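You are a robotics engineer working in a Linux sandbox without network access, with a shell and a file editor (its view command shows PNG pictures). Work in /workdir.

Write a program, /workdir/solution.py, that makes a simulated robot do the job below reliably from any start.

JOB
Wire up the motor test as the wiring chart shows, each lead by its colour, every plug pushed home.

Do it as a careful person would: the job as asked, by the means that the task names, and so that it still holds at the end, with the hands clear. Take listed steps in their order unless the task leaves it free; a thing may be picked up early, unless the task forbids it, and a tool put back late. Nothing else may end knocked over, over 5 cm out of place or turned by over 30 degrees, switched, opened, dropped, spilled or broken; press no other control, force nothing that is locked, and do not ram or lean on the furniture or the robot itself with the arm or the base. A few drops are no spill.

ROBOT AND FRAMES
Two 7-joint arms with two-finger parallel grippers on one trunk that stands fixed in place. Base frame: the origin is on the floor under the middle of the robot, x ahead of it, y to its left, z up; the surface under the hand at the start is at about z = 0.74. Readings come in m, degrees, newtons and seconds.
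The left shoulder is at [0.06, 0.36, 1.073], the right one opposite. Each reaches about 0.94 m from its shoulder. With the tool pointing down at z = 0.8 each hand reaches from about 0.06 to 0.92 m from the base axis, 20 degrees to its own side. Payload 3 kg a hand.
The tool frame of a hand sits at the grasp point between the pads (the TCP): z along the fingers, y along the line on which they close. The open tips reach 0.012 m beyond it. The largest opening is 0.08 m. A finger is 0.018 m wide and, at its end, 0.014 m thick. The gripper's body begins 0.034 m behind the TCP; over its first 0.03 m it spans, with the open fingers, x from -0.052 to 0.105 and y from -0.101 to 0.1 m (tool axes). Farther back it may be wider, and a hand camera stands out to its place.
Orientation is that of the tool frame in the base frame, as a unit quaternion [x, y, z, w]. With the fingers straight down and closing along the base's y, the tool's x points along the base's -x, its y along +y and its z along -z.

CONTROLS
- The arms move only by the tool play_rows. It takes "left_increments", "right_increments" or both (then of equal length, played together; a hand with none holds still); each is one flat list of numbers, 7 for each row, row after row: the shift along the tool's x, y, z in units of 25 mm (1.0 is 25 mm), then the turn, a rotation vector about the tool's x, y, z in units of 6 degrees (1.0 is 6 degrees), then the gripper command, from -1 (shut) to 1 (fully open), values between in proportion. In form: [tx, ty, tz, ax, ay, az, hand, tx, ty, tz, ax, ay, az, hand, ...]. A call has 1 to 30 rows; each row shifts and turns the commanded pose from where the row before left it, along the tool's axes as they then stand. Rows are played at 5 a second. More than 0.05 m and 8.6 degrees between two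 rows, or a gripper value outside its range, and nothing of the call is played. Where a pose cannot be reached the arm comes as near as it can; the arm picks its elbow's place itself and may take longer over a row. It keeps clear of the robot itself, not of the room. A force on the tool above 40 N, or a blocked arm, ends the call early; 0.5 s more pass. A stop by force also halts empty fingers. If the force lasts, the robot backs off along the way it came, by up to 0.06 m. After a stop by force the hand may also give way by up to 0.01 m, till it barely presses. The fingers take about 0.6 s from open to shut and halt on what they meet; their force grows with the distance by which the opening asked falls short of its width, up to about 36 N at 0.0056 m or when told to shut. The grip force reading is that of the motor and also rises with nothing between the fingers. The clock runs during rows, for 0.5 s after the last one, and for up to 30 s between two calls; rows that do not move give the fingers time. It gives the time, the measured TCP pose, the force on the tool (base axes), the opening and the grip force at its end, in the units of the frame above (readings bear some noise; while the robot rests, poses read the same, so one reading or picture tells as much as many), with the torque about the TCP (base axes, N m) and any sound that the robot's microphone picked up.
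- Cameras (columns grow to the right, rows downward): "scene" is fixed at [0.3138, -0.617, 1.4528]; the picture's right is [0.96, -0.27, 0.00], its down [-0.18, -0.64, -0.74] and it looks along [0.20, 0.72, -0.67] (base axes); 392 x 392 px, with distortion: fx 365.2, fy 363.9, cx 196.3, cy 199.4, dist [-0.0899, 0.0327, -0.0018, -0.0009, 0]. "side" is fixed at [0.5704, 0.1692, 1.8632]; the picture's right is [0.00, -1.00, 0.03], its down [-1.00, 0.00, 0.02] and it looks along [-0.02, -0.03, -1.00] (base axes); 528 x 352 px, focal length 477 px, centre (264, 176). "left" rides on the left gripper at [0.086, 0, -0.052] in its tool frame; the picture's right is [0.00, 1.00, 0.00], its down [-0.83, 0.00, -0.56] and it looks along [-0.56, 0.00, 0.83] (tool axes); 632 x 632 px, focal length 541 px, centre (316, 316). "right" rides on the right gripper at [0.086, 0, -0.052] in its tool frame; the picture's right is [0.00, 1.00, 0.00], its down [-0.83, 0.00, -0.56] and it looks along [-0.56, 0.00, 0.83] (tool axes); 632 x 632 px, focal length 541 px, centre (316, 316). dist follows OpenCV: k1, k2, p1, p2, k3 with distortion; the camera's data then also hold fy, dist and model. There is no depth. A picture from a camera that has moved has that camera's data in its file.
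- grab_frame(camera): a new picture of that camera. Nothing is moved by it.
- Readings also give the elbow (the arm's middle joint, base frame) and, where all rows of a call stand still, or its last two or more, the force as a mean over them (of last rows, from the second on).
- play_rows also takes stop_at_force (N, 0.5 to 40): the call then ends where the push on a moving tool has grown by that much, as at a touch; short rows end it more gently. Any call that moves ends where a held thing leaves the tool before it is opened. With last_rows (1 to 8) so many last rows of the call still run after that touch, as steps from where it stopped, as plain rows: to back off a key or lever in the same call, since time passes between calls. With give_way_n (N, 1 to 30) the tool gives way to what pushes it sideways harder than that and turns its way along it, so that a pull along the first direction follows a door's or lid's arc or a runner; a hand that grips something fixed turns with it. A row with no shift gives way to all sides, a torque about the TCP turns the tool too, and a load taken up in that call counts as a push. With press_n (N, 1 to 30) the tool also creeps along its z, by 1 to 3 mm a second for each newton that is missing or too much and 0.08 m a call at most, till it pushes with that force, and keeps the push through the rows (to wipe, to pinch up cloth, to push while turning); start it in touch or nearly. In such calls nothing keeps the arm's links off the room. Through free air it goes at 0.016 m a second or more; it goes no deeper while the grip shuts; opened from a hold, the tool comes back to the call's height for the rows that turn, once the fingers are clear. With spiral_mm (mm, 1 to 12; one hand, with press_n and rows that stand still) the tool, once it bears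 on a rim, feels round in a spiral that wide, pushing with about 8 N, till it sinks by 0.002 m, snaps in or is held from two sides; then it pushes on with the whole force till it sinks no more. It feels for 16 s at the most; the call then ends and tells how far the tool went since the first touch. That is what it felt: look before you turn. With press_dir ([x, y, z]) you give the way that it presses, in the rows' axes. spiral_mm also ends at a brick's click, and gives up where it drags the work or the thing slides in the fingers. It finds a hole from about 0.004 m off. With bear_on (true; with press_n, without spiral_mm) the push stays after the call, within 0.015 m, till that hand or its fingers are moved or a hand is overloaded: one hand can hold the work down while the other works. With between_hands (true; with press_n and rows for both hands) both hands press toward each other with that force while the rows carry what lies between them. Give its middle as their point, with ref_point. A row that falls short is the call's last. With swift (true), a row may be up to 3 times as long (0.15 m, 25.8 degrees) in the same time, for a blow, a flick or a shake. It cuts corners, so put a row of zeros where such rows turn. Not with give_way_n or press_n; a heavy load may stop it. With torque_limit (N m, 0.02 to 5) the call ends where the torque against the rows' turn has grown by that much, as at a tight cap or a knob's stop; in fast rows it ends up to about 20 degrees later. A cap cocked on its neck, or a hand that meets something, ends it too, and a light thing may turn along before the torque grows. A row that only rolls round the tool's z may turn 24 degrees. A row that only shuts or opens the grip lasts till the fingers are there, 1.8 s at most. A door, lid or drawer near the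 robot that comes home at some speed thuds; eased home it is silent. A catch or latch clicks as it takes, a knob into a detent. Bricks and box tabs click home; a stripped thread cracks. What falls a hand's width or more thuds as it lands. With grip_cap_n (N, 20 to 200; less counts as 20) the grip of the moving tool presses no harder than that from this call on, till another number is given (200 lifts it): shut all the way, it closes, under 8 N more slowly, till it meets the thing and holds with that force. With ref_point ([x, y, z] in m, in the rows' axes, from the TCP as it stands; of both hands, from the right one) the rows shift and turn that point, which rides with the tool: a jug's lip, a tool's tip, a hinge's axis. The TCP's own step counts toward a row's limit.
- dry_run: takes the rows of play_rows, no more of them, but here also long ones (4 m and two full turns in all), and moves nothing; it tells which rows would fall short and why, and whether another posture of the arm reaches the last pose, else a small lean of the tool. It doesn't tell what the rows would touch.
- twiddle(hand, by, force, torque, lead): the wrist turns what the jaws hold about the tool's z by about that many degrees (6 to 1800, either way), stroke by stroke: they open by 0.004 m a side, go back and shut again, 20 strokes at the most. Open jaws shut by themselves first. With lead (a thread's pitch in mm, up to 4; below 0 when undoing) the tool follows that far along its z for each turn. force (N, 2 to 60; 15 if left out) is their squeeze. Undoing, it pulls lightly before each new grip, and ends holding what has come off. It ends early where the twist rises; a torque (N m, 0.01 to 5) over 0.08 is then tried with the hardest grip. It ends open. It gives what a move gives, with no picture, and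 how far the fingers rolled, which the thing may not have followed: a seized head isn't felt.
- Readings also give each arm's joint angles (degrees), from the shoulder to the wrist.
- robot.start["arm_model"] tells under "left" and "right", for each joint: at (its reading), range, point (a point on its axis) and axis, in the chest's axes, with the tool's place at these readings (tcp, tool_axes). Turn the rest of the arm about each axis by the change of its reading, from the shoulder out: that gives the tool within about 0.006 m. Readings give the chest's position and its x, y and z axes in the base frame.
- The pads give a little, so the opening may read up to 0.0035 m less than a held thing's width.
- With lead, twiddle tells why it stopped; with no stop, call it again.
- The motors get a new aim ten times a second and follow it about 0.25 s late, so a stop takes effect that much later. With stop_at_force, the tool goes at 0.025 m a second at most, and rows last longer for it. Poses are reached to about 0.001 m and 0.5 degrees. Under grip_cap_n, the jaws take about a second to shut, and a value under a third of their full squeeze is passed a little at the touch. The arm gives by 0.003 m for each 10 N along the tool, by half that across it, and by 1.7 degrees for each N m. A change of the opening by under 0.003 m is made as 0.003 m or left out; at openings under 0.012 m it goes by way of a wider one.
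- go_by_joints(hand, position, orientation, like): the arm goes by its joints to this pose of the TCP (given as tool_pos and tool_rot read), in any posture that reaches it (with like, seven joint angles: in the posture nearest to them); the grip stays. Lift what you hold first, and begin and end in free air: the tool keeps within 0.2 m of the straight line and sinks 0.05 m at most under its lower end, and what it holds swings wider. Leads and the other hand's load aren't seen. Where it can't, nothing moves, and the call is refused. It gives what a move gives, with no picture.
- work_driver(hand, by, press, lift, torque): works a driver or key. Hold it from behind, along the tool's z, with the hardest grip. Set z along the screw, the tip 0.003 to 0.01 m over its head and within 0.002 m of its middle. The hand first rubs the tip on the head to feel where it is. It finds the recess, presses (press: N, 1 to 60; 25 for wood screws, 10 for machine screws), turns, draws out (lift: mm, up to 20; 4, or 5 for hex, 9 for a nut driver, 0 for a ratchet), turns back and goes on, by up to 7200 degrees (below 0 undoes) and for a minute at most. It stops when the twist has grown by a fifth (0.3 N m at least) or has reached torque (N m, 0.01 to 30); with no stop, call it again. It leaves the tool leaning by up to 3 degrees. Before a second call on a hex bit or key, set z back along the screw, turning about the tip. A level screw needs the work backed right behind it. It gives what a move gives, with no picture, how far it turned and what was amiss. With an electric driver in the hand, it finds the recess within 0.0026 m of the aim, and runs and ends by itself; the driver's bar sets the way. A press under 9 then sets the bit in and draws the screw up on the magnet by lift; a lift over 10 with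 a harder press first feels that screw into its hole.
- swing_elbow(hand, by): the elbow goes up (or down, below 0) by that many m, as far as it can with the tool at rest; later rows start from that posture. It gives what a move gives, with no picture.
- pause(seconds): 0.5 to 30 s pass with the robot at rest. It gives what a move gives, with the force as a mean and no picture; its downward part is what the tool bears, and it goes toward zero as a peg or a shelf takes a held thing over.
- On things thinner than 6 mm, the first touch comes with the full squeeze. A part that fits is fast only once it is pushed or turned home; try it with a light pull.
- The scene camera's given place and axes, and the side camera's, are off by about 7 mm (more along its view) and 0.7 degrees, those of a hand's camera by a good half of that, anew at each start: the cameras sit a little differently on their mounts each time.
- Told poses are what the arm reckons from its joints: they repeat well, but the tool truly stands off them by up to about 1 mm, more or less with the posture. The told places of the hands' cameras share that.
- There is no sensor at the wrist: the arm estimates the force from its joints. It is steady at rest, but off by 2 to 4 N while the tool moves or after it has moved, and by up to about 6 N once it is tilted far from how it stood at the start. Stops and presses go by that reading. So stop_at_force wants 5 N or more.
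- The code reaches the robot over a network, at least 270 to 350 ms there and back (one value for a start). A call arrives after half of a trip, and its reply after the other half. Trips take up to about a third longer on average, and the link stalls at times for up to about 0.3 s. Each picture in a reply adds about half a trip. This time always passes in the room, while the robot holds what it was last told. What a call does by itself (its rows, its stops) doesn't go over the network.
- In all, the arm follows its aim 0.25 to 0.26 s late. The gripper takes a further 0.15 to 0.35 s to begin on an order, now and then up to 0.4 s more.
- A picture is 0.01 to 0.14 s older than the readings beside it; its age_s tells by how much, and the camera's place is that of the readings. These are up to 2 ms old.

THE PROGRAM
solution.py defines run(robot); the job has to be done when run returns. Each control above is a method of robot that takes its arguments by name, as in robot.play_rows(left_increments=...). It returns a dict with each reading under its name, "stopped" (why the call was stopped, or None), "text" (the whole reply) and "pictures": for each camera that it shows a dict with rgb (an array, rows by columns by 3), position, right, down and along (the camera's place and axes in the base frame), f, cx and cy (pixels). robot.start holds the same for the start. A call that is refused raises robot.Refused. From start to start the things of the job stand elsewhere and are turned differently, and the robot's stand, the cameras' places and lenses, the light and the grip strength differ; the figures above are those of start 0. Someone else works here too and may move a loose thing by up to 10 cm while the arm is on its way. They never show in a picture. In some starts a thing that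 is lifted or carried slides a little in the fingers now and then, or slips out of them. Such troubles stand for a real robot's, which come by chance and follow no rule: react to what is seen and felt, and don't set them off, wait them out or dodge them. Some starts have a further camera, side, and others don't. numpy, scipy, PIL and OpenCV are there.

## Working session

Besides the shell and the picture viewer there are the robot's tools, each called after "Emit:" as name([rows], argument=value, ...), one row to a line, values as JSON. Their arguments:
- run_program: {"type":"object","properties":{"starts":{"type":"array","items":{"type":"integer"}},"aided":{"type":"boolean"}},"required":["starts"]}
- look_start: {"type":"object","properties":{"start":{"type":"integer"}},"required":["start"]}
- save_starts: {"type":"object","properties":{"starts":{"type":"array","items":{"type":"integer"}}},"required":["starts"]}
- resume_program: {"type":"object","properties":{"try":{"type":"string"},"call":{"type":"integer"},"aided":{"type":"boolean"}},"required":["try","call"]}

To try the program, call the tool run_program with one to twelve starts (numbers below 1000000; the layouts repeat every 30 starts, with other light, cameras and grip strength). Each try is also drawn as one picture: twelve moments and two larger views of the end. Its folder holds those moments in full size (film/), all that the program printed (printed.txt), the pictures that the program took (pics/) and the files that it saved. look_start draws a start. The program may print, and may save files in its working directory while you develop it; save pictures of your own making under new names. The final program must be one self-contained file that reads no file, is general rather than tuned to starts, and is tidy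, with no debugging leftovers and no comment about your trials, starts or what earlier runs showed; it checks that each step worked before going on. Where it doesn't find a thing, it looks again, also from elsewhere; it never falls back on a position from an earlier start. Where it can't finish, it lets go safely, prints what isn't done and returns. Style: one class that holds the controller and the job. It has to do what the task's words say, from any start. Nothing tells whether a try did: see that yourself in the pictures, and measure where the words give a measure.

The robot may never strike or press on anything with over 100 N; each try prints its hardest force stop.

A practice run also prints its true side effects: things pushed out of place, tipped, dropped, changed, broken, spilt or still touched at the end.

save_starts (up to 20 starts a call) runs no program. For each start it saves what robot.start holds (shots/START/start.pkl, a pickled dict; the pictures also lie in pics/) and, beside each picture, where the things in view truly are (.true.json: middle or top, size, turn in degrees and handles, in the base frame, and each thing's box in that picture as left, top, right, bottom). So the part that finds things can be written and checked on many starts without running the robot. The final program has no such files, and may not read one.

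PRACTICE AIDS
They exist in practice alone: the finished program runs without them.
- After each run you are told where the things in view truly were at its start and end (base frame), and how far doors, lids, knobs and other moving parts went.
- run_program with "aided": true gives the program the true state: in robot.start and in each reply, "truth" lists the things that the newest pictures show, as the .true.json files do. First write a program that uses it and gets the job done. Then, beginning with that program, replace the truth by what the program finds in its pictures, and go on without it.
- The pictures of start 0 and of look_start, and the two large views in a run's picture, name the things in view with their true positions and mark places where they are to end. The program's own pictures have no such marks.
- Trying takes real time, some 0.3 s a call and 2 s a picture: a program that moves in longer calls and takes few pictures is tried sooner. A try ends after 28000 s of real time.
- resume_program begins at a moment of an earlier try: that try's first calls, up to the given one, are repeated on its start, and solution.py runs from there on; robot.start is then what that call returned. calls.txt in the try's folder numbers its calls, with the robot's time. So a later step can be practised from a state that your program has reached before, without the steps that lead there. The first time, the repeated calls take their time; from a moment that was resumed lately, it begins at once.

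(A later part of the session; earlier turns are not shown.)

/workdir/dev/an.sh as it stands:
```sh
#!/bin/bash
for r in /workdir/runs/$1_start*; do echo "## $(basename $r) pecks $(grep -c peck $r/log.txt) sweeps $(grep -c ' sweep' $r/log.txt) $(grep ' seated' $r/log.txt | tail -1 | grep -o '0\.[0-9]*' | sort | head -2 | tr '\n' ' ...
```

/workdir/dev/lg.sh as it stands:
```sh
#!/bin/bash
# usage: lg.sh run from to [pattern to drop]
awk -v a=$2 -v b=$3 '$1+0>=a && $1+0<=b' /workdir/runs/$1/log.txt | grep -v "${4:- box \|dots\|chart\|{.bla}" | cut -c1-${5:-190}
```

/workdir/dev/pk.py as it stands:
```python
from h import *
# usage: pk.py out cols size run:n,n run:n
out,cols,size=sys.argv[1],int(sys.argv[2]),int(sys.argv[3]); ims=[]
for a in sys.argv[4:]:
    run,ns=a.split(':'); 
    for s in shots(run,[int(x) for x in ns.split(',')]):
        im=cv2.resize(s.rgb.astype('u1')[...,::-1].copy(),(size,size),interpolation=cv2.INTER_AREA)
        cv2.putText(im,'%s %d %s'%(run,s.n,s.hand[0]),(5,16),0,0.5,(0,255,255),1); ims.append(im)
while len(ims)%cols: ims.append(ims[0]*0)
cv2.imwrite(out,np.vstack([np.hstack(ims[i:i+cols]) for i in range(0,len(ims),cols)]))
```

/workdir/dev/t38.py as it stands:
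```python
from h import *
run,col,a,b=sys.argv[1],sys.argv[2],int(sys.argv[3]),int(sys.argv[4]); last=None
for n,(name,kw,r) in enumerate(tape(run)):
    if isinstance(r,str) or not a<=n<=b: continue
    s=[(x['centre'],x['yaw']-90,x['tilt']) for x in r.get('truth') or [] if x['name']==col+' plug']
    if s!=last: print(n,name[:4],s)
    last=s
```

Emit:
run_program(starts=[14,20,22,24,25,26,27,28,29], aided=true)

```text
start 14: the program ran to its end; ended at 1510 s after 676 calls; force stops 0; side effects: none; picture: runs/033_start14/film.png
truly, at the start (base frame, m): red lead middle [0.741, 0.33, 0.742]; red plug middle [0.608, 0.324, 0.746], turned -79.0 degrees; red plug middle [0.615, 0.284, 0.746], turned -79.0 degrees; yellow lead middle [0.777, -0.487, 0.742]; yellow plug middle [0.675, -0.4, 0.746], turned -122.0 degrees; yellow plug middle [0.653, -0.434, 0.746], turned -122.0 degrees; blue lead middle [0.552, 0.351, 0.742]; blue plug middle [0.444, 0.429, 0.746], turned -117.0 degrees; blue plug middle [0.425, 0.394, 0.746], turned -117.0 degrees; black lead middle [0.554, -0.225, 0.742]; black plug middle [0.426, -0.193, 0.746], turned -56.0 degrees; black plug middle [0.448, -0.227, 0.746], turned -56.0 degrees; green lead middle [0.731, 0.202, 0.742]; green plug middle [0.603, 0.242, 0.746], turned -98.0 degrees; green plug middle [0.597, 0.201, 0.746], turned -98.0 degrees; purple lead middle [0.584, -0.434, 0.742]
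truly, at the end (base frame, m): red lead middle [0.612, 0.024, 0.824]; red plug middle [0.695, -0.006, 0.801], turned -60.0 degrees; red plug middle [0.678, 0.093, 0.821], turned 100.0 degrees; yellow lead middle [0.612, -0.121, 0.818]; yellow plug middle [0.695, -0.054, 0.801], turned -45.0 degrees; yellow plug middle [0.682, -0.186, 0.801], turned 96.0 degrees; blue lead middle [0.59, -0.1, 0.814]; blue plug middle [0.585, -0.045, 0.783], turned 174.0 degrees; black lead middle [0.555, 0.167, 0.819]; black plug middle [0.592, 0.145, 0.783], turned 113.0 degrees; black plug middle [0.657, 0.16, 0.821], turned -104.0 degrees; green lead middle [0.455, 0.011, 0.745]; green plug middle [0.484, -0.187, 0.75], turned -140.0 degrees; green plug middle [0.385, 0.182, 0.746], turned -31.0 degrees; purple lead middle [0.495, 0.02, 0.79]; purple plug middle [0.532, 0.147, 0.783], turned -26.0 degrees
Not done: no green plug in stand D; no green plug in voltmeter POS.

start 20: the program ran to its end; ended at 1016 s after 461 calls; force stops 0; side effects: none; picture: runs/033_start20/film.png
truly, at the start (base frame, m): red lead middle [0.699, 0.45, 0.742]; red plug middle [0.569, 0.481, 0.746], turned -95.0 degrees; red plug middle [0.565, 0.441, 0.746], turned -95.0 degrees; yellow lead middle [0.635, -0.182, 0.742]; yellow plug middle [0.498, -0.181, 0.746], turned -65.0 degrees; yellow plug middle [0.515, -0.217, 0.746], turned -65.0 degrees; blue lead middle [0.598, 0.39, 0.742]; blue plug middle [0.468, 0.422, 0.746], turned -95.0 degrees; blue plug middle [0.464, 0.382, 0.746], turned -95.0 degrees; black lead middle [0.751, -0.129, 0.743]; black plug middle [0.622, -0.091, 0.746], turned -98.0 degrees; black plug middle [0.617, -0.131, 0.746], turned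 -98.0 degrees; green lead middle [0.803, 0.397, 0.742]; green plug middle [0.672, 0.424, 0.746], turned -96.0 degrees; green plug middle [0.67, 0.384, 0.746], turned -93.0 degrees; purple lead middle [0.625, -0.128, 0.742]
truly, at the end (base frame, m): red lead middle [0.715, 0.21, 0.82]; red plug middle [0.734, 0.239, 0.821], turned 98.0 degrees; red plug middle [0.754, 0.146, 0.801], turned -54.0 degrees; yellow lead middle [0.66, 0.023, 0.824]; yellow plug middle [0.753, 0.098, 0.801], turned 89.0 degrees; yellow plug middle [0.739, -0.031, 0.801], turned 149.0 degrees; blue lead middle [0.667, 0.064, 0.802]; blue plug middle [0.649, 0.107, 0.783], turned 171.0 degrees; blue plug middle [0.738, 0.025, 0.801], turned -86.0 degrees; black lead middle [0.633, 0.301, 0.825]; black plug middle [0.652, 0.297, 0.783], turned 126.0 degrees; black plug middle [0.74, 0.309, 0.821], turned -100.0 degrees; green lead middle [0.523, 0.029, 0.788]; green plug middle [0.567, -0.035, 0.801], turned 92.0 degrees; green plug middle [0.589, 0.108, 0.783], turned 118.0 degrees; purple lead middle [0.565, 0.155, 0.802]
All plugs are home as the chart shows.

start 22: the program ran to its end; ended at 1130 s after 521 calls; force stops 0; side effects: none; picture: runs/033_start22/film.png
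truly, at the start (base frame, m): red lead middle [0.553, 0.321, 0.742]; red plug middle [0.432, 0.379, 0.746], turned -107.0 degrees; red plug middle [0.42, 0.34, 0.746], turned -107.0 degrees; yellow lead middle [0.768, -0.337, 0.742]; yellow plug middle [0.644, -0.285, 0.746], turned -104.0 degrees; yellow plug middle [0.634, -0.324, 0.746], turned -104.0 degrees; blue lead middle [0.672, 0.52, 0.742]; blue plug middle [0.557, 0.59, 0.746], turned -113.0 degrees; blue plug middle [0.541, 0.553, 0.746], turned -113.0 degrees; black lead middle [0.75, -0.094, 0.743]; black plug middle [0.615, -0.1, 0.746], turned -78.0 degrees; black plug middle [0.624, -0.141, 0.746], turned -81.0 degrees; green lead middle [0.79, 0.438, 0.742]; green plug middle [0.658, 0.413, 0.746], turned -71.0 degrees; green plug middle [0.672, 0.375, 0.746], turned -71.0 degrees; purple lead middle [0.657, -0.14, 0.742]
truly, at the end (base frame, m): red lead middle [0.678, 0.201, 0.816]; red plug middle [0.691, 0.236, 0.821], turned -165.0 degrees; red plug middle [0.703, 0.142, 0.801], turned -72.0 degrees; yellow lead middle [0.622, 0.067, 0.814]; yellow plug middle [0.685, -0.035, 0.801], turned 89.0 degrees; yellow plug middle [0.699, 0.094, 0.801], turned -168.0 degrees; blue lead middle [0.572, 0.07, 0.82]; blue plug middle [0.685, 0.021, 0.801], turned 171.0 degrees; blue plug middle [0.591, 0.11, 0.783], turned 151.0 degrees; black lead middle [0.576, 0.316, 0.825]; black plug middle [0.61, 0.299, 0.783], turned -34.0 degrees; black plug middle [0.694, 0.306, 0.821], turned -92.0 degrees; green lead middle [0.449, 0.008, 0.797]; green plug middle [0.531, 0.116, 0.783], turned 110.0 degrees; green plug middle [0.477, -0.022, 0.801], turned -107.0 degrees; purple lead middle [0.494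, 0.139, 0.821]
All plugs are home as the chart shows.

start 24: the program ran to its end; ended at 1057 s after 461 calls; force stops 0; side effects: none; picture: runs/033_start24/film.png
truly, at the start (base frame, m): red lead middle [0.521, 0.331, 0.742]; red plug middle [0.392, 0.367, 0.746], turned -97.0 degrees; red plug middle [0.387, 0.327, 0.746], turned -97.0 degrees; yellow lead middle [0.691, -0.345, 0.742]; yellow plug middle [0.57, -0.286, 0.746], turned -107.0 degrees; yellow plug middle [0.559, -0.324, 0.746], turned -107.0 degrees; blue lead middle [0.704, 0.432, 0.742]; blue plug middle [0.596, 0.511, 0.746], turned -117.0 degrees; blue plug middle [0.577, 0.475, 0.746], turned -117.0 degrees; black lead middle [0.479, -0.167, 0.747]; black plug middle [0.348, -0.152, 0.746], turned -93.0 degrees; black plug middle [0.346, -0.193, 0.746], turned -93.0 degrees; green lead middle [0.66, 0.347, 0.743]; green plug middle [0.529, 0.373, 0.746], turned -92.0 degrees; green plug middle [0.526, 0.332, 0.746], turned -94.0 degrees; purple lead middle [0.55, -0.225, 0.742]
truly, at the end (base frame, m): red lead middle [0.561, 0.135, 0.832]; red plug middle [0.639, 0.169, 0.821], turned 100.0 degrees; red plug middle [0.645, 0.084, 0.801], turned -130.0 degrees; yellow lead middle [0.566, -0.014, 0.815]; yellow plug middle [0.649, 0.036, 0.801], turned -81.0 degrees; yellow plug middle [0.635, -0.085, 0.801], turned 83.0 degrees; blue lead middle [0.547, 0.041, 0.799]; blue plug middle [0.635, -0.029, 0.801], turned -128.0 degrees; blue plug middle [0.543, 0.06, 0.783], turned 170.0 degrees; black lead middle [0.558, 0.259, 0.816]; black plug middle [0.543, 0.25, 0.783], turned 108.0 degrees; black plug middle [0.636, 0.239, 0.821], turned -167.0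 degrees; green lead middle [0.395, -0.044, 0.795]; green plug middle [0.483, 0.06, 0.783], turned 108.0 degrees; green plug middle [0.431, -0.072, 0.801], turned -102.0 degrees; purple lead middle [0.433, 0.09, 0.811]
All plugs are home as the chart shows.

start 25: the program ran to its end; ended at 1225 s after 559 calls; force stops 0; side effects: none; picture: runs/033_start25/film.png
truly, at the start (base frame, m): red lead middle [0.622, 0.312, 0.742]; red plug middle [0.489, 0.324, 0.746], turned -87.0 degrees; red plug middle [0.491, 0.284, 0.746], turned -87.0 degrees; yellow lead middle [0.697, -0.377, 0.744]; yellow plug middle [0.582, -0.445, 0.746], turned -52.0 degrees; yellow plug middle [0.606, -0.477, 0.746], turned -49.0 degrees; blue lead middle [0.664, 0.404, 0.742]; blue plug middle [0.528, 0.407, 0.746], turned -73.0 degrees; blue plug middle [0.54, 0.369, 0.746], turned -73.0 degrees; black lead middle [0.617, -0.179, 0.742]; black plug middle [0.492, -0.227, 0.746], turned -60.0 degrees; black plug middle [0.512, -0.262, 0.746], turned -60.0 degrees; green lead middle [0.732, 0.246, 0.742]; green plug middle [0.599, 0.265, 0.746], turned -90.0 degrees; green plug middle [0.599, 0.225, 0.746], turned -90.0 degrees; purple lead middle [0.797, -0.333, 0.743]
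truly, at the end (base frame, m): red lead middle [0.67, 0.019, 0.813]; red plug middle [0.738, 0.004, 0.801], turned 30.0 degrees; red plug middle [0.737, 0.09, 0.821], turned 102.0 degrees; yellow lead middle [0.756, -0.066, 0.831]; yellow plug middle [0.734, -0.044, 0.801], turned 9.0 degrees; yellow plug middle [0.781, -0.205, 0.801], turned 78.0 degrees; blue lead middle [0.646, -0.143, 0.832]; blue plug middle [0.651, -0.043, 0.783], turned 179.0 degrees; blue plug middle [0.759, -0.154, 0.801], turned -10.0 degrees; black lead middle [0.698, 0.165, 0.82]; black plug middle [0.632, 0.146, 0.783], turned 8.0 degrees; black plug middle [0.732, 0.16, 0.821], turned -118.0 degrees; green lead middle [0.544, -0.147, 0.788]; green plug middle [0.597, -0.199, 0.801], turned 88.0 degrees; green plug middle [0.591, -0.049, 0.783], turned 124.0 degrees; purple lead middle [0.563, 0.024, 0.809]
All plugs are home as the chart shows.

start 26: the program ran to its end; ended at 1011 s after 474 calls; force stops 0; side effects: none; picture: runs/033_start26/film.png
truly, at the start (base frame, m): red lead middle [0.574, 0.334, 0.742]; red plug middle [0.447, 0.291, 0.746], turned -69.0 degrees; red plug middle [0.465, 0.256, 0.746], turned -62.0 degrees; yellow lead middle [0.585, -0.396, 0.742]; yellow plug middle [0.485, -0.306, 0.746], turned -124.0 degrees; yellow plug middle [0.463, -0.339, 0.746], turned -124.0 degrees; blue lead middle [0.629, 0.391, 0.743]; blue plug middle [0.502, 0.435, 0.746], turned -102.0 degrees; blue plug middle [0.496, 0.397, 0.746], turned -94.0 degrees; black lead middle [0.77, -0.251, 0.742]; black plug middle [0.638, -0.227, 0.746], turned -92.0 degrees; black plug middle [0.637, -0.267, 0.746], turned -92.0 degrees; green lead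 middle [0.684, 0.297, 0.742]; green plug middle [0.551, 0.281, 0.746], turned -75.0 degrees; green plug middle [0.562, 0.242, 0.746], turned -75.0 degrees; purple lead middle [0.648, -0.289, 0.742]
truly, at the end (base frame, m): red lead middle [0.717, 0.057, 0.82]; red plug middle [0.734, 0.086, 0.821], turned 103.0 degrees; red plug middle [0.759, 0.004, 0.801], turned -41.0 degrees; yellow lead middle [0.669, -0.1, 0.826]; yellow plug middle [0.763, -0.044, 0.801], turned -32.0 degrees; yellow plug middle [0.731, -0.181, 0.801], turned 83.0 degrees; blue lead middle [0.637, -0.083, 0.819]; blue plug middle [0.634, -0.036, 0.783], turned 162.0 degrees; blue plug middle [0.729, -0.125, 0.801], turned -100.0 degrees; black lead middle [0.633, 0.11, 0.834]; black plug middle [0.724, 0.156, 0.821], turned -82.0 degrees; black plug middle [0.644, 0.154, 0.783], turned 101.0 degrees; green lead middle [0.579, -0.093, 0.8]; green plug middle [0.56, -0.173, 0.801], turned 67.0 degrees; green plug middle [0.574, -0.033, 0.783], turned 111.0 degrees; purple lead middle [0.539, 0.038, 0.793]
All plugs are home as the chart shows.

start 27: the program ran to its end; ended at 1625 s after 737 calls; force stops 0; side effects: mt green lead a on the floor; mt green lead b on the floor; picture: runs/033_start27/film.png
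truly, at the start (base frame, m): red lead middle [0.66, 0.39, 0.742]; red plug middle [0.537, 0.444, 0.746], turned -105.0 degrees; red plug middle [0.527, 0.405, 0.746], turned -105.0 degrees; yellow lead middle [0.675, -0.166, 0.746]; yellow plug middle [0.545, -0.137, 0.746], turned -92.0 degrees; yellow plug middle [0.544, -0.177, 0.746], turned -92.0 degrees; blue lead middle [0.741, 0.561, 0.742]; blue plug middle [0.607, 0.537, 0.746], turned -62.0 degrees; blue plug middle [0.626, 0.502, 0.746], turned -62.0 degrees; black lead middle [0.768, -0.166, 0.742]; black plug middle [0.657, -0.09, 0.746], turned -115.0 degrees; black plug middle [0.64, -0.127, 0.746], turned -115.0 degrees; green lead middle [0.686, 0.323, 0.742]; green plug middle [0.555, 0.353, 0.746], turned -94.0 degrees; green plug middle [0.552, 0.312, 0.746], turned -94.0 degrees; purple lead middle [0.797, -0.263, 0.742]
truly, at the end (base frame, m): red lead middle [0.774, 0.202, 0.826]; red plug middle [0.785, 0.229, 0.821], turned 97.0 degrees; red plug middle [0.792, 0.138, 0.801], turned 54.0 degrees; yellow lead middle [0.707, 0.023, 0.821]; yellow plug middle [0.77, -0.04, 0.801], turned 92.0 degrees; yellow plug middle [0.794, 0.09, 0.801], turned 179.0 degrees; blue lead middle [0.649, -0.026, 0.78]; blue plug middle [0.687, 0.117, 0.783], turned 172.0 degrees; blue plug middle [0.541, -0.143, 0.746], turned -1.0 degrees; black lead middle [0.73, 0.242, 0.801]; black plug middle [0.784, 0.299, 0.821], turned -50.0 degrees; black plug middle [0.692, 0.307, 0.783], turned 109.0 degrees; green lead middle [0.354, -0.04, 0.005]; green plug middle [0.292, -0.048, 0.011], turned -37.0 degrees; green plug middle [0.296, 0.011, 0.006], turned -21.0 degrees; purple lead middle [0.604, 0.168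, 0.804]
Not done: no blue plug in ammeter NEG; no green plug in stand D; no green plug in voltmeter POS.

start 28: the program ran to its end; ended at 1182 s after 539 calls; force stops 0; side effects: vr screen2 tipped; vr screen2 was pushed out of place; picture: runs/033_start28/film.png
truly, at the start (base frame, m): red lead middle [0.586, 0.288, 0.744]; red plug middle [0.476, 0.363, 0.746], turned -115.0 degrees; red plug middle [0.457, 0.328, 0.746], turned -117.0 degrees; yellow lead middle [0.783, -0.449, 0.742]; yellow plug middle [0.673, -0.371, 0.746], turned -117.0 degrees; yellow plug middle [0.655, -0.407, 0.746], turned -117.0 degrees; blue lead middle [0.781, 0.402, 0.742]; blue plug middle [0.66, 0.46, 0.746], turned -107.0 degrees; blue plug middle [0.649, 0.421, 0.746], turned -107.0 degrees; black lead middle [0.604, -0.212, 0.743]; black plug middle [0.471, -0.19, 0.746], turned -92.0 degrees; black plug middle [0.471, -0.231, 0.746], turned -91.0 degrees; green lead middle [0.556, 0.274, 0.742]; green plug middle [0.434, 0.218, 0.746], turned -60.0 degrees; green plug middle [0.456, 0.184, 0.746], turned -57.0 degrees; purple lead middle [0.645, -0.277, 0.742]
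truly, at the end (base frame, m): red lead middle [0.619, 0.143, 0.808]; red plug middle [0.693, 0.126, 0.821], turned 58.0 degrees; red plug middle [0.69, 0.276, 0.748], turned -83.0 degrees; yellow lead middle [0.783, -0.449, 0.742]; yellow plug middle [0.673, -0.371, 0.746], turned -117.0 degrees; yellow plug middle [0.655, -0.407, 0.746], turned -117.0 degrees; blue lead middle [0.632, -0.099, 0.803]; blue plug middle [0.593, 0.01, 0.783], turned 162.0 degrees; blue plug middle [0.699, -0.072, 0.801], turned -122.0 degrees; black lead middle [0.576, 0.211, 0.806]; black plug middle [0.688, 0.195, 0.821], turned 64.0 degrees; black plug middle [0.592, 0.2, 0.783], turned 112.0 degrees; green lead middle [0.461, -0.024, 0.79]; green plug middle [0.533, 0.01, 0.783], turned -1.0 degrees; green plug middle [0.497, -0.117, 0.801], turned 95.0 degrees; purple lead middle [0.489, 0.077, 0.794]
Not done: no red plug in switch IN; no yellow plug in switch OUT; no yellow plug in ammeter POS.

start 29: the program ran to its end; ended at 1935 s after 875 calls; force stops 0; side effects: none; picture: runs/033_start29/film.png
truly, at the start (base frame, m): red lead middle [0.652, 0.17, 0.746]; red plug middle [0.53, 0.146, 0.746], turned -89.0 degrees; red plug middle [0.531, 0.105, 0.746], turned -89.0 degrees; yellow lead middle [0.783, -0.456, 0.742]; yellow plug middle [0.652, -0.483, 0.746], turned -70.0 degrees; yellow plug middle [0.666, -0.521, 0.746], turned -70.0 degrees; blue lead middle [0.83, 0.369, 0.742]; blue plug middle [0.694, 0.356, 0.746], turned -66.0 degrees; blue plug middle [0.71, 0.319, 0.746], turned -66.0 degrees; black lead middle [0.64, -0.295, 0.742]; black plug middle [0.505, -0.314, 0.746], turned -60.0 degrees; black plug middle [0.525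, -0.35, 0.746], turned -60.0 degrees; green lead middle [0.734, 0.134, 0.742]; green plug middle [0.613, 0.193, 0.746], turned -108.0 degrees; green plug middle [0.601, 0.155, 0.746], turned -108.0 degrees; purple lead middle [0.736, -0.381, 0.742]
truly, at the end (base frame, m): red lead middle [0.35, -0.094, 0.742]; red plug middle [0.453, -0.078, 0.746], turned 95.0 degrees; red plug middle [0.402, 0.008, 0.746], turned 39.0 degrees; yellow lead middle [0.736, -0.282, 0.777]; yellow plug middle [0.699, -0.386, 0.746], turned -44.0 degrees; yellow plug middle [0.805, -0.234, 0.801], turned 87.0 degrees; blue lead middle [0.75, -0.122, 0.802]; blue plug middle [0.705, -0.103, 0.783], turned 153.0 degrees; blue plug middle [0.805, -0.178, 0.801], turned -1.0 degrees; black lead middle [0.707, 0.089, 0.795]; black plug middle [0.707, 0.087, 0.783], turned 110.0 degrees; black plug middle [0.795, 0.096, 0.821], turned -111.0 degrees; green lead middle [0.558, -0.187, 0.783]; green plug middle [0.645, -0.103, 0.783], turned 102.0 degrees; green plug middle [0.605, -0.242, 0.801], turned -91.0 degrees; purple lead middle [0.586, -0.031, 0.798]
Not done: no red plug in supply POS; no red plug in switch IN; no yellow plug in switch OUT.
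```

```bash
cd /workdir; dev/an.sh 033 150
```

```text
## 033_start14 pecks 21 sweeps 1 0.94 0.96 
 18   50 outward {'supply'} 9 [0.714 0.254 0.811] 0.85
 46  121 grasp green right [ 0.4563 -0.1692  0.7552] [158.  -3.   0.] RUNUP -0.045 cost 13.6 score 0.34 [ 0.4564 -0.1688  0.746 ] -22 TRUE [([0.458, -
 51  132 SETBACK the fingers did not close on the green plug alone 
 91  230 SETBACK the green plug did not stay in sight 
128  320 SETBACK the green plug did not stay in sight 
182  455 SETBACK the green plug did not stay in sight 
219  544 SETBACK the green plug did not stay in sight 
291  694 grasp black right [ 0.4516 -0.2303  0.755 ] [22.  0.  0.] RUNUP 0.06 cost 16.8 score 0.36 [ 0.4516 -0.2303  0.7458] -158 TRUE [([0.43, -0.226
296  706 outward {'voltmeter'} 9 [ 0.555  -0.2704  0.791 ] 0.85
419  970 STOP stopped in row 9 (left hand): the force on the tool changed by as much as was asked; the commanded pose now lies on the row's line, as f
648 1457 SETBACK the green plug did not stay in sight 
## 033_start20 pecks 28 sweeps 0 0.94 0.95 
139  323 SWING REFUSED left [0.5914 0.2986 0.9672] [-113.5228    0.        0.1368] it found no way there; nothing moved
157  365 STOP stopped in row 7 (left hand): the force on the tool changed by as much as was asked; the commanded pose now lies on the row's line, as f
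184  427 rise 0.40 SPRANG None
189  434 press 30 False [0.6522 0.2976 0.7554] F [ 0.7 -1.8 28. ] w 0.0114
## 033_start22 pecks 26 sweeps 0 0.94 0.94 
 18   55 outward {'stand'} 9 [0.5963 0.3872 0.773 ] 0.85
200  455 outward {'ammeter'} 9 [ 0.7288 -0.1181  0.791 ] 0.85
## 033_start24 pecks 25 sweeps 0 0.92 0.94 
 16   54 STOP stopped in row 8 (left hand): the force on the tool changed by as much as was asked; the commanded pose now lies on the row's line, as f
224  525 STOP stopped in row 14 (left hand): the force on the tool changed by as much as was asked; the commanded pose now lies on the row's line, as 
225  527 STOP stopped in row 3 (left hand): the force on the tool changed by as much as was asked; the commanded pose now lies on the row's line, as f
225  527 SETBACK the fingers did not close on the blue plug alone 
230  539 STOP stopped in row 14 (left hand): the force on the tool changed by as much as was asked; the commanded pose now lies on the row's line, as 
231  541 STOP stopped in row 3 (left hand): the force on the tool changed by as much as was asked; the commanded pose now lies on the row's line, as f
231  541 SETBACK the fingers did not close on the blue plug alone 
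234  547 grasp blue left [0.5811 0.4728 0.7551] [-27.   0.   0.] RUNUP 0.04 cost 5.3 score 0.96 [0.5811 0.4728 0.7459] 153 TRUE [([0.596, 0.511, 0.746
## 033_start25 pecks 25 sweeps 3 0.92 0.94 
 69  165 SWING REFUSED right [ 0.5853 -0.1912  0.9678] [179.7927   0.       0.0439] it found no way there; nothing moved
157  357 outward {'voltmeter'} 9 [ 0.6417 -0.2642  0.791 ] 0.85
227  506 grasp black left [0.4966 0.3288 0.7553] [-129.    0.    0.] RUNUP 0.04 cost 5.9 score 0.87 [0.4966 0.3288 0.7461] 51 TRUE [([0.632, 0.146, 0.
249  555 SLID the black plug slid in the fingers
271  606 STOP stopped in row 7 (left hand): the force on the tool changed by as much as was asked; the commanded pose now lies on the row's line, as f
275  615 STOP stopped in row 9 (left hand): the force on the tool changed by as much as was asked; the commanded pose now lies on the row's line, as f
359  792 grasp red left [0.4814 0.2971 0.7551] [20.  0.  0.] RUNUP 0.04 cost 6.5 score 0.90 [0.4814 0.2971 0.7459] -160 TRUE [([0.479, 0.296, 0.746], 
364  807 SETBACK the fingers did not close on the red plug alone 
367  813 grasp red left [0.491  0.3037 0.7551] [15.  0.  0.] RUNUP 0.06 cost 7.9 score 0.70 [0.491  0.3037 0.7459] -165 TRUE [([0.488, 0.303, 0.746], 
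372  829 SETBACK the fingers did not close on the red plug alone 
452  998 outward {'ammeter'} 9 [ 0.78   -0.2532  0.791 ] 0.85
## 033_start26 pecks 32 sweeps 1 0.92 0.96 
## 033_start27 pecks 19 sweeps 0 0.95 0.95 
 18   58 outward {'stand', 'supply'} 9 [0.8237 0.3956 0.811 ] 0.85
 69  180 SETBACK no green plug could be found and taken 
 90  221 SETBACK no green plug could be found and taken 
111  261 SETBACK no green plug could be found and taken 
144  331 SETBACK no green plug could be found and taken 
165  370 SETBACK no green plug could be found and taken 
605 1325 SWING REFUSED left [ 0.5982 -0.16    1.0511] [ 0.  0. 15.] it found no way there; nothing moved
713 1580 SETBACK no green plug could be found and taken 
## 033_start28 pecks 29 sweeps 0 0.92 0.95 
 18   60 outward {'stand'} 9 [0.5676 0.2823 0.773 ] 0.85
278  645 STOP stopped in row 7 (left hand): the force on the tool changed by as much as was asked; the commanded pose now lies on the row's line, as f
279  647 STOP stopped in row 3 (left hand): the force on the tool changed by as much as was asked; the commanded pose now lies on the row's line, as f
279  647 SETBACK the fingers did not close on the blue plug alone 
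284  658 STOP stopped in row 7 (left hand): the force on the tool changed by as much as was asked; the commanded pose now lies on the row's line, as f
285  659 STOP stopped in row 3 (left hand): the force on the tool changed by as much as was asked; the commanded pose now lies on the row's line, as f
285  659 SETBACK the fingers did not close on the blue plug alone 
288  664 grasp blue left [0.6632 0.4568 0.7551] [-17.   0.   0.] RUNUP 0.04 cost 5.6 score 0.93 [0.6632 0.4568 0.7459] 163 TRUE [([0.66, 0.46, 0.746],
361  826 grasp red left [0.4789 0.3651 0.7551] [-16.   0.   0.] RUNUP 0.04 cost 7.5 score 0.69 [0.4789 0.3651 0.7459] 164 TRUE [([0.476, 0.368, 0.746]
366  842 SETBACK the fingers did not close on the red plug alone 
385  885 SETBACK the fingers did not close on the red plug alone 
388  891 grasp red left [0.5037 0.3461 0.7551] [-27.   0.   0.] RUNUP 0.06 cost 9.7 score 0.43 [0.5037 0.3461 0.7459] 153 TRUE [([0.477, 0.368, 0.746]
421  960 SETBACK the pin of the red plug was missed 
517 1142 SETBACK no red plug could be found and taken 
## 033_start29 pecks 20 sweeps 0 0.92 0.93 
 18   59 outward {'stand', 'supply'} 8 [0.7994 0.1886 0.8101] 0.85
101  247 STOP stopped in row 15 (right hand): the force on the tool changed by as much as was asked; the commanded pose now lies on the row's line, as
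102  248 STOP stopped in row 2 (right hand): the force on the tool changed by as much as was asked; the commanded pose now lies on the row's line, as 
102  248 SETBACK the fingers did not close on the green plug alone 
109  263 STOP stopped in row 15 (right hand): the force on the tool changed by as much as was asked; the commanded pose now lies on the row's line, as
110  264 STOP stopped in row 2 (right hand): the force on the tool changed by as much as was asked; the commanded pose now lies on the row's line, as 
110  264 SETBACK the fingers did not close on the green plug alone 
116  278 grasp green left [0.4551 0.112  0.755 ] [-79.   0.   0.] RUNUP 0.04 cost 13.1 score 0.96 [0.4551 0.112  0.7458] 101 TRUE [([0.645, -0.103, 0.
240  552 outward {'voltmeter'} 9 [ 0.6381 -0.3302  0.791 ] 0.85
```

```bash
cd /workdir && dev/lg.sh 033_start14 18 92 'box \|dots\|chart\|{.bla\|hindr' 170 | head -90
```

```text
 18   50    move left [0.6066 0.241  0.8051] [-9.  0.  0.] err [-0.1  0.1 -0. ] F [ 0.8  0.7 -2.4] w 0.0107 q [  7  28   5 125  -6  27   8]
 18   50 outward {'supply'} 9 [0.714 0.254 0.811] 0.85
 19   53    move left [0.714 0.254 0.85 ] [-9.  0.  0.] err [-0.3  0.6 -0.1] F [ 1.  -0.9 -0.4] w 0.0107 q [  4  36   5 101  -4  44   3]
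 20   55    move left [0.7137 0.2546 0.97  ] [-9.  0.  0.] err [ 0.1 -0.4 -0.1] F [ 1.4  0.3 -1.7] w 0.0107 q [ 4 26  6 98 -3 56  2]
 21   58    move left [0.6405 0.2664 1.32  ] [20.  0.  0.] err [-2.2  0.3  0.1] F [ 2.4 -1.2 -1.8] w 0.0107 q [  7  10   3  69  -1 101  30]
 21   58 spot [0.36  0.14  0.746] cost 0.0 room 0.148 apart 0.232 anchor 0.246
 22   61    move left [0.3197 0.1696 1.22  ] [20.  0.  0.] err [-1.  -0.7  0.4] F [ 0.9  0.  -0.2] w 0.0107 q [ 15 -44  14 135  10  89  45]
 23   61 held score 3.49 sides 0.83 face 0.93 front [6.  0.2 5.4] slant 168.7 TRUE [[7.2, -0.4, 14.4, -149.0, 166]]
 23   61 spot [ 0.38  -0.08   0.746] cost 0.1 room 0.120 apart 0.113 anchor 0.221
 24   67    move left [ 0.38   -0.08    0.8306] [38.  0.  0.] err [-1.  -0.4  0.8] F [ 0.2 -0.3 -0.5] w 0.0107 q [ 20  27  32 128 -27  32 110]
 25   69    move left [ 0.38   -0.08    0.7926] [38.  0.  0.] err [ 0.2  0.2 -0.4] F [ 0.9 -0.3  1.1] w 0.0107 q [ 31  30  21 126 -23  27 108]
 26   71    fingers left 0.026 0.0258 0.1
 27   72    move left [ 0.38   -0.0795  0.87  ] [38.  0. -0.] err [0.3 0.3 0.2] F [ 2.3 -1.2 -2. ] w 0.0258 q [ 27  20  26 128 -15  35 102]
 28   74    move left [ 0.3803 -0.0792  0.95  ] [38.  0. -0.] err [-0.4  0.3  0.3] F [ 1.9  0.  -2.6] w 0.0258 q [ 25  10  29 127  -7  45  97]
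 29   77    swing right [ 0.42 -0.48  1.1 ] [0. 0. 0.] [-19 -31   0 145   0  66 -18] None
 30   81    swing left [0.42 0.48 1.1 ] [0. 0. 0.] [-18 -31   0 145   0  66 -18] None
 31   82    move left [0.5746 0.47   1.1541] [ 0.  0. 22.] err [-0.8 -0.6  0. ] F [ 1.   2.1 -0.2] w 0.0438 q [-15   8   5  93  -4 100 -10]
 31   82    move right [ 0.5746 -0.36    1.1541] [ 0.  0. 22.] err [-0.1  0.7  0.5] F [-1.2 -0.6  1.1] w 0.0441 q [-12   7  12  96  -1 100   1]
 34   85    move left [0.6346 0.24   1.1541] [ 0.  0. 22.] err [-0.2 -0.1 -0.7] F [ 1.4  0.7 -0.9] w 0.0438 q [  0  22  14  75   0 106  13]
 34   85    move right [ 0.6346 -0.1     1.1541] [ 0.  0. 22.] err [-0.4 -0.3 -2.5] F [-1.2  0.2  1.1] w 0.0441 q [  9  33  20  60  -1 109  28]
 37   89    move left [0.3542 0.2    1.1171] [0. 0. 3.] err [ 0.9 -1.6  0.3] F [ 0.8  0.9 -0.9] w 0.0438 q [  5 -41  19 146  14  76  16]
 37   89    move right [ 0.3542 -0.14    1.1171] [0. 0. 3.] err [1.1 0.  0.8] F [-1.2 -0.8  0. ] w 0.0441 q [  9 -35  23 142  15  74  23]
 39   89 ===== green ['stand D', 'voltmeter POS']
 40  109    swing left [0.42 0.48 1.1 ] [-90.   0.   0.] [ -17  -31   -2  145   -1   66 -108] None
 41  112    swing right [ 0.3582 -0.08    1.0511] [ 0.  0. 15.] [ 56 -16 -16 137   6  70  38] None
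 42  113    move right [ 0.3582 -0.08    1.0511] [ 0.  0. 15.] err [-1.  -0.5  0.7] F [-0.4  1.1 -0.7] w 0.0441 q [ 56 -16 -15 137   6  70  39]
 44  119    swing right [ 0.4565 -0.1725  0.97  ] [157.   0.   0.] [  33  -10   -8  147   -2   44 -130] None
 45  121    move right [ 0.4565 -0.1725  0.8551] [157.   0.   0.] err [-0.5  0.7 -0. ] F [-1.   1.1  2. ] w 0.02 q [  33    6   -8  149    2   25 -133]
 46  121 grasp green right [ 0.4563 -0.1692  0.7552] [158.  -3.   0.] RUNUP -0.045 cost 13.6 score 0.34 [ 0.4564 -0.1688  0.746 ] -22 TRUE [([0.458, -0.17, 0.751], -201.0
 47  124    move right [ 0.4146 -0.1522  0.7901] [158.  -3.   0.] err [ 0.4 -0.9 -0.3] F [-0.1  0.7  2.4] w 0.02 q [  32   16    0  154   12    8 -137]
 48  126    move right [ 0.4146 -0.1522  0.7551] [158.  -3.   0.] err [0.5 0.5 0.1] F [0.1 0.2 2.7] w 0.02 q [  29   23    3  152   12    3 -138]
 49  128    move right [ 0.4563 -0.1692  0.7552] [158.  -3.   0.] err [-0.6 -0.1 -0.1] F [-0.8 -0.3  1.8] w 0.02 q [  25   24    2  147   10    7 -141]
 50  130    fingers right 0 0.0 25.1
 51  132    fingers right 0.02 0.0197 0.1
 51  132 SETBACK the fingers did not close on the green plug alone 
 52  134    move right [ 0.4564 -0.1686  0.95  ] [158.  -3.  -0.] err [-0.7 -1.1 -1.3] F [-0.6 -0.1 -0.8] w 0.0238 q [  26   -8    0  149    3   37 -135]
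 52  134 ===== green ['stand D', 'voltmeter POS']
 53  135    move right [ 0.4557 -0.1697  0.97  ] [158.  -3.   0.] err [0.2 0.1 0.2] F [-1.   0.3  0. ] w 0.0238 q [  25  -11    0  148    3   41 -135]
 54  140    swing right [ 0.3582 -0.08    1.0511] [ 0.  0. 15.] [ 55 -16 -15 137   6  70  38] None
 55  141    move right [ 0.3582 -0.08    1.0511] [ 0.  0. 15.] err [-0.4 -0.1  0.3] F [0.1 0.7 0. ] w 0.0438 q [ 55 -16 -15 137   6  70  38]
 57  148    swing right [ 0.4803 -0.2015  0.97  ] [178.   0.   0.] [  25   -8   -4  144   -1   44 -156] None
 58  149    move right [ 0.4803 -0.2015  0.8552] [178.   0.   0.] err [ 0.3 -0.6  0.1] F [-0.6  0.9  1.4] w 0.0357 q [  25    8   -4  147    1   25 -158]
 60  152    move right [ 0.4806 -0.2021  0.97  ] [178.   0.   0.] err [-0.4 -1.   1. ] F [-1.1  1.   0. ] w 0.0357 q [  24   -9   -4  145   -1   44 -156]
 61  158    swing right [ 0.3582 -0.08    1.0511] [ 0.  0. 15.] [ 55 -17 -15 138   6  70  38] None
 62  159    move right [ 0.3582 -0.08    1.0511] [ 0.  0. 15.] err [ 0.  -0.1 -0.2] F [-1.3  0.1  0.7] w 0.0438 q [ 55 -16 -15 137   6  70  38]
 64  166    swing right [ 0.4801 -0.2016  0.97  ] [178.   0.   0.] [  21   -8   -1  145    0   44 -158] None
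 65  167    move right [ 0.4801 -0.2016  0.8552] [178.   0.   0.] err [-0.3  0.7  0.5] F [-1.1  0.7  2. ] w 0.0357 q [  21    8    0  147    0   25 -157]
 67  170    move right [ 0.4798 -0.2009  0.97  ] [178.   0.   0.] err [-0.3 -1.  -0.6] F [-0.3  0.7  1.2] w 0.0357 q [  21   -8    0  145    0   44 -157]
 68  175    swing right [ 0.3582 -0.08    1.0511] [ 0.  0. 15.] [ 56 -17 -16 137   5  70  39] None
 69  177    move right [ 0.3582 -0.08    1.0511] [ 0.  0. 15.] err [-0.1 -0.2  0.7] F [-0.4 -0.3  1.8] w 0.0438 q [ 56 -17 -16 137   6  70  38]
 71  183    swing right [ 0.4799 -0.2016  0.97  ] [178.   0.   0.] [  25   -8   -4  145   -1   44 -157] None
 72  185    move right [ 0.4799 -0.2016  0.8552] [178.   0.   0.] err [ 0.5 -0.1  0.5] F [-0.1 -0.8  3.2] w 0.0357 q [  24    8   -3  147    1   25 -158]
 74  187    move right [ 0.4804 -0.2017  0.97  ] [177.  -0.   0.] err [-0.1  0.2 -0.5] F [-0.5  0.3  0. ] w 0.0357 q [  24   -8   -3  145   -1   43 -156]
 75  193    swing right [ 0.3582 -0.08    1.0511] [ 0.  0. 15.] [ 54 -17 -14 138   6  70  38] None
 76  194    move right [ 0.3582 -0.08    1.0511] [ 0.  0. 15.] err [-0.3  0.3  0.6] F [-0.3  0.4  0.8] w 0.0438 q [ 54 -16 -14 137   6  70  39]
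 78  201    swing right [ 0.4798 -0.2023  0.97  ] [178.   0.   0.] [  24   -8   -3  145   -1   44 -156] None
 79  202    move right [ 0.4798 -0.2023  0.8551] [178.   0.   0.] err [ 1.  0. -0.] F [-0.5  1.   2.6] w 0.0357 q [  24    8   -3  147    0   25 -157]
 81  205    move right [ 0.4808 -0.2023  0.97  ] [177.   0.   0.] err [-0.2 -1.1 -0.7] F [-1.3  0.3  0. ] w 0.0357 q [  23   -8   -3  145   -1   44 -156]
 82  210    swing right [ 0.3582 -0.08    1.0511] [ 0.  0. 15.] [ 55 -17 -15 138   6  70  38] None
 83  212    move right [ 0.3582 -0.08    1.0511] [ 0.  0. 15.] err [-0.3 -0.2 -0.1] F [ 1.1 -0.1  0.7] w 0.0438 q [ 55 -16 -15 137   6  70  39]
 85  219    swing right [ 0.4804 -0.202   0.97  ] [190.   0.   0.] [  25   -8   -5  145   -1   44 -168] None
 86  220    move right [ 0.4804 -0.202   0.8552] [190.   0.   0.] err [0.3 0.4 0.3] F [-0.5  0.8  1.8] w 0.0438 q [  25    8   -4  147    1   25 -170]
 88  223    move right [ 0.4807 -0.2016  0.97  ] [190.   0.   0.] err [-0.1 -0.6 -0.1] F [-0.2 -0.2  0.9] w 0.0438 q [  24   -8   -4  145   -1   44 -169]
 89  229    swing right [ 0.3582 -0.08    1.0511] [ 0.  0. 15.] [ 55 -17 -15 138   6  70  38] None
 90  230    move right [ 0.3582 -0.08    1.0511] [ 0.  0. 15.] err [-0.2  0.2 -0.2] F [-0.6 -0.3 -0.5] w 0.0438 q [ 55 -16 -15 138   6  70  38]
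 91  230 SETBACK the green plug did not stay in sight 
 91  230 ===== green ['stand D', 'voltmeter POS']
 92  232    move right [ 0.3582 -0.08    1.0511] [ 0.  0. 15.] err [-0.2  0.2 -0.1] F [-0.6 -0.3 -0.5] w 0.0438 q [ 55 -16 -15 138   6  70  38]
```

```bash
cd /workdir && dev/lg.sh 033_start27 18 50 'box \|dots\|chart\|{.bla\|hindr' 170 | head -50
```

```text
 18   58    move left [0.5578 0.353  0.805 ] [-5.  0.  0.] err [0.  0.3 0.1] F [ 0.1  2.  -1.3] w 0.0104 q [  1  21   0 137   0  22  -4]
 18   58 outward {'stand', 'supply'} 9 [0.8237 0.3956 0.811 ] 0.85
 19   62    move left [0.8237 0.3956 0.85  ] [-5.  0.  0.] err [-0.2  0.4 -0.2] F [-2.3  2.1 -0.3] w 0.0104 q [-2 55  0 67  0 58 -8]
 20   67    move right [0.6655 0.2427 0.849 ] [ 88.   0. -25.] err [-0.4  0.1 -3.3] F [ 1.3 -0.1  0.6] w 0.0699 q [ 33  73  22  43  -2  50 -51]
 21   70    move right [0.6655 0.2427 0.804 ] [ 88.   0. -25.] err [ 0.6 -1.3  0.2] F [ 1.8 -1.5 -0.6] w 0.0699 q [ 34  79  22  38  -2  48 -52]
 22   72    fingers right 0 0.0419 31.1
 23   74    move right [0.6655 0.2427 0.826 ] [ 88.   0. -25.] err [-1.7 -0.5 -2. ] F [ -0.2  -2.1 -16.9] w 0.0419 q [ 33  75  22  42  -2  48 -52]
 24   76    move left [0.8236 0.3961 0.97  ] [-5.  0.  0.] err [ 0.   0.4 -1.4] F [-2.7 -0.4 -3.3] w 0.0104 q [-2 47  0 63  0 70 -8]
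 25   79    move left [0.6473 0.3878 1.32  ] [20.  0.  0.] err [-1.3  0.5  0.7] F [-0.6  1.3 -0.6] w 0.0107 q [  0  10  -4  68   1 101  17]
 26   81    move right [0.6655 0.2427 0.802 ] [ 88.   0. -25.] err [-0.7  0.5  3.2] F [  0.4   3.3 -12. ] w 0.0419 q [ 34  79  21  38  -2  48 -52]
 27   83    fingers right 0.07 0.0699 0.1
 28   88    move right [ 0.42 -0.48  1.1 ] [90.  0.  0.] err [ 0.5 -1.6 -7.6] F [0.2 0.6 1.5] w 0.0699 q [ -19  -31    0  146    1   65 -109]
 28   88 spot [0.42  0.24  0.746] cost 0.0 room 0.132 apart 0.133 anchor 0.240
 29   93    move left [0.3726 0.2558 1.22  ] [20.  0.  0.] err [-0.7  0.5  1.4] F [0.4 2.4 1.7] w 0.0107 q [  8 -42   7 134   5  88  33]
 30   93 held score 3.57 sides 0.88 face 0.93 front [ 6.8 -0.5  4.7] slant 168.7 TRUE [[7.5, -0.8, 13.4, -158.0, 167]]
 30   93 spot [0.42  0.    0.746] cost 0.0 room 0.138 apart 0.099 anchor 0.240
 31   99    move left [0.42   0.     0.8299] [47.  0.  0.] err [ 0.2  0.5 -1.3] F [-3.4  2.7  0.4] w 0.0107 q [ 13  22  30 135 -24  28 109]
 32  101    move left [0.42   0.     0.7919] [47.  0.  0.] err [ 1.1 -0.2  0.9] F [0.2 1.4 1.3] w 0.0107 q [ 22  26  20 134 -22  23 108]
 33  102    fingers left 0.026 0.0257 0.0
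 34  104    move left [ 0.4212 -0.      0.87  ] [47. -0. -0.] err [-0.1  0.3 -0.3] F [-2.3  0.1 -1.1] w 0.0257 q [ 18  15  26 136 -12  32 101]
 35  105    move left [0.4211 0.0003 0.95  ] [47. -0. -0.] err [-0.8 -0.4  0.1] F [-2.2  2.2  0.4] w 0.0257 q [ 16   4  29 134  -3  42  94]
 36  108    swing right [ 0.42 -0.48  1.1 ] [0. 0. 0.] [-19 -31   0 145   0  66 -19] None
 37  110    move left [ 0.4202 -0.0001  0.97  ] [47. -0. -0.] err [ 0.4  0.  -0.3] F [-2.3  0.2 -1.3] w 0.0257 q [ 16   1  29 133  -1  45  93]
 38  113    swing left [0.42 0.48 1.1 ] [0. 0. 0.] [-18 -31   0 145   0  66 -18] None
 39  115    move left [0.5746 0.47   1.1541] [ 0.  0. 22.] err [ 0.2  0.9 -0.6] F [-1.9  0.4 -1.7] w 0.0437 q [-16   8   5  93  -4 100 -10]
 39  115    move right [ 0.5746 -0.36    1.1541] [ 0.  0. 22.] err [ 0.7 -0.7  0. ] F [0.4 1.6 0.5] w 0.0439 q [-11   7  12  95  -1 100   1]
 42  119    move left [0.6346 0.24   1.1541] [ 0.  0. 22.] err [-1.  -0.8 -0.1] F [-0.4  1.5 -0.2] w 0.0437 q [  0  21  14  76   0 105  14]
 42  119    move right [ 0.6346 -0.1     1.1541] [ 0.  0. 22.] err [-0.1  0.6 -1.8] F [-0.8  2.  -0.3] w 0.0439 q [  9  32  20  60  -1 109  28]
 45  123    move left [0.3542 0.2    1.1171] [0. 0. 3.] err [ 1.2 -0.3  0.2] F [-2.   1.   0.1] w 0.0437 q [  5 -41  19 147  14  76  15]
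 45  123    move right [ 0.3542 -0.14    1.1171] [0. 0. 3.] err [ 1.7 -0.2  0.6] F [-1.1  0.8  1.4] w 0.0439 q [  9 -35  23 142  15  74  23]
 47  123 ===== green ['stand D', 'voltmeter POS']
 48  140    swing right [ 0.42 -0.48  1.1 ] [90.  0.  0.] [ -17  -31   -2  145   -1   66 -108] None
 49  143    move left [0.3982 0.     1.0511] [ 0.  0. 15.] err [-0.5  0.6  1.3] F [-0.8  0.6  0.2] w 0.0437 q [  7  -2  36 122  12  71  38]
```

```bash
cd /workdir/dev && python3 pk.py ../v/a.png 4 470 033_start27:30,40,43,46 033_start14:23,43,46,59; python3 t38.py 033_start27 green 28 70 | cut -c1-200 | head -20;  python3 t38.py 033_start14 green 20 70 | cut -c1-200 | head
```

```text
28 play [([0.638, 0.386, 1.308], -158.0, 167), ([0.584, 0.382, 0.826], -9.0, 11)]
29 play [([0.364, 0.254, 1.209], -158.0, 167), ([0.317, 0.232, 0.726], -7.0, 9)]
30 grab [([0.365, 0.253, 1.208], -158.0, 167), ([0.323, 0.234, 0.724], -10.0, 8)]
31 play [([0.416, -0.005, 0.816], -132.0, 167), ([0.303, -0.009, 0.394], 29.0, 10)]
32 play [([0.416, -0.006, 0.78], -132.0, 167), ([0.309, -0.013, 0.386], 27.0, 8)]
33 play [([0.379, -0.008, 0.748], -22.0, 79), ([0.308, -0.011, 0.318], -247.0, 12)]
34 play [([0.292, -0.048, 0.011], -128.0, 67), ([0.296, 0.011, 0.006], -111.0, 90)]
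35 play [([0.292, -0.048, 0.011], -127.0, 66), ([0.296, 0.011, 0.006], -111.0, 90)]
20 play [([0.71, 0.255, 0.961], -189.0, 91), ([0.596, 0.197, 0.746], -186.0, 90)]
21 play [([0.631, 0.264, 1.305], -149.0, 165), ([0.558, 0.259, 0.827], 10.0, 16)]
22 play [([0.311, 0.166, 1.206], -149.0, 166), ([0.379, 0.191, 0.752], 12.0, 63)]
23 grab [([0.312, 0.166, 1.206], -149.0, 166), ([0.377, 0.191, 0.752], 11.0, 64)]
24 play [([0.373, -0.085, 0.817], -132.0, 166), ([0.388, 0.181, 0.746], -120.0, 90)]
25 play [([0.374, -0.085, 0.778], -132.0, 166), ([0.386, 0.181, 0.746], -120.0, 90)]
26 play [([0.375, -0.09, 0.778], -204.0, 165), ([0.386, 0.182, 0.746], -120.0, 90)]
27 play [([0.458, -0.17, 0.751], -201.0, 109), ([0.385, 0.183, 0.746], -122.0, 90)]
28 play [([0.458, -0.17, 0.751], -201.0, 108), ([0.385, 0.183, 0.746], -123.0, 90)]
32 grab [([0.458, -0.17, 0.751], -201.0, 108)]
```

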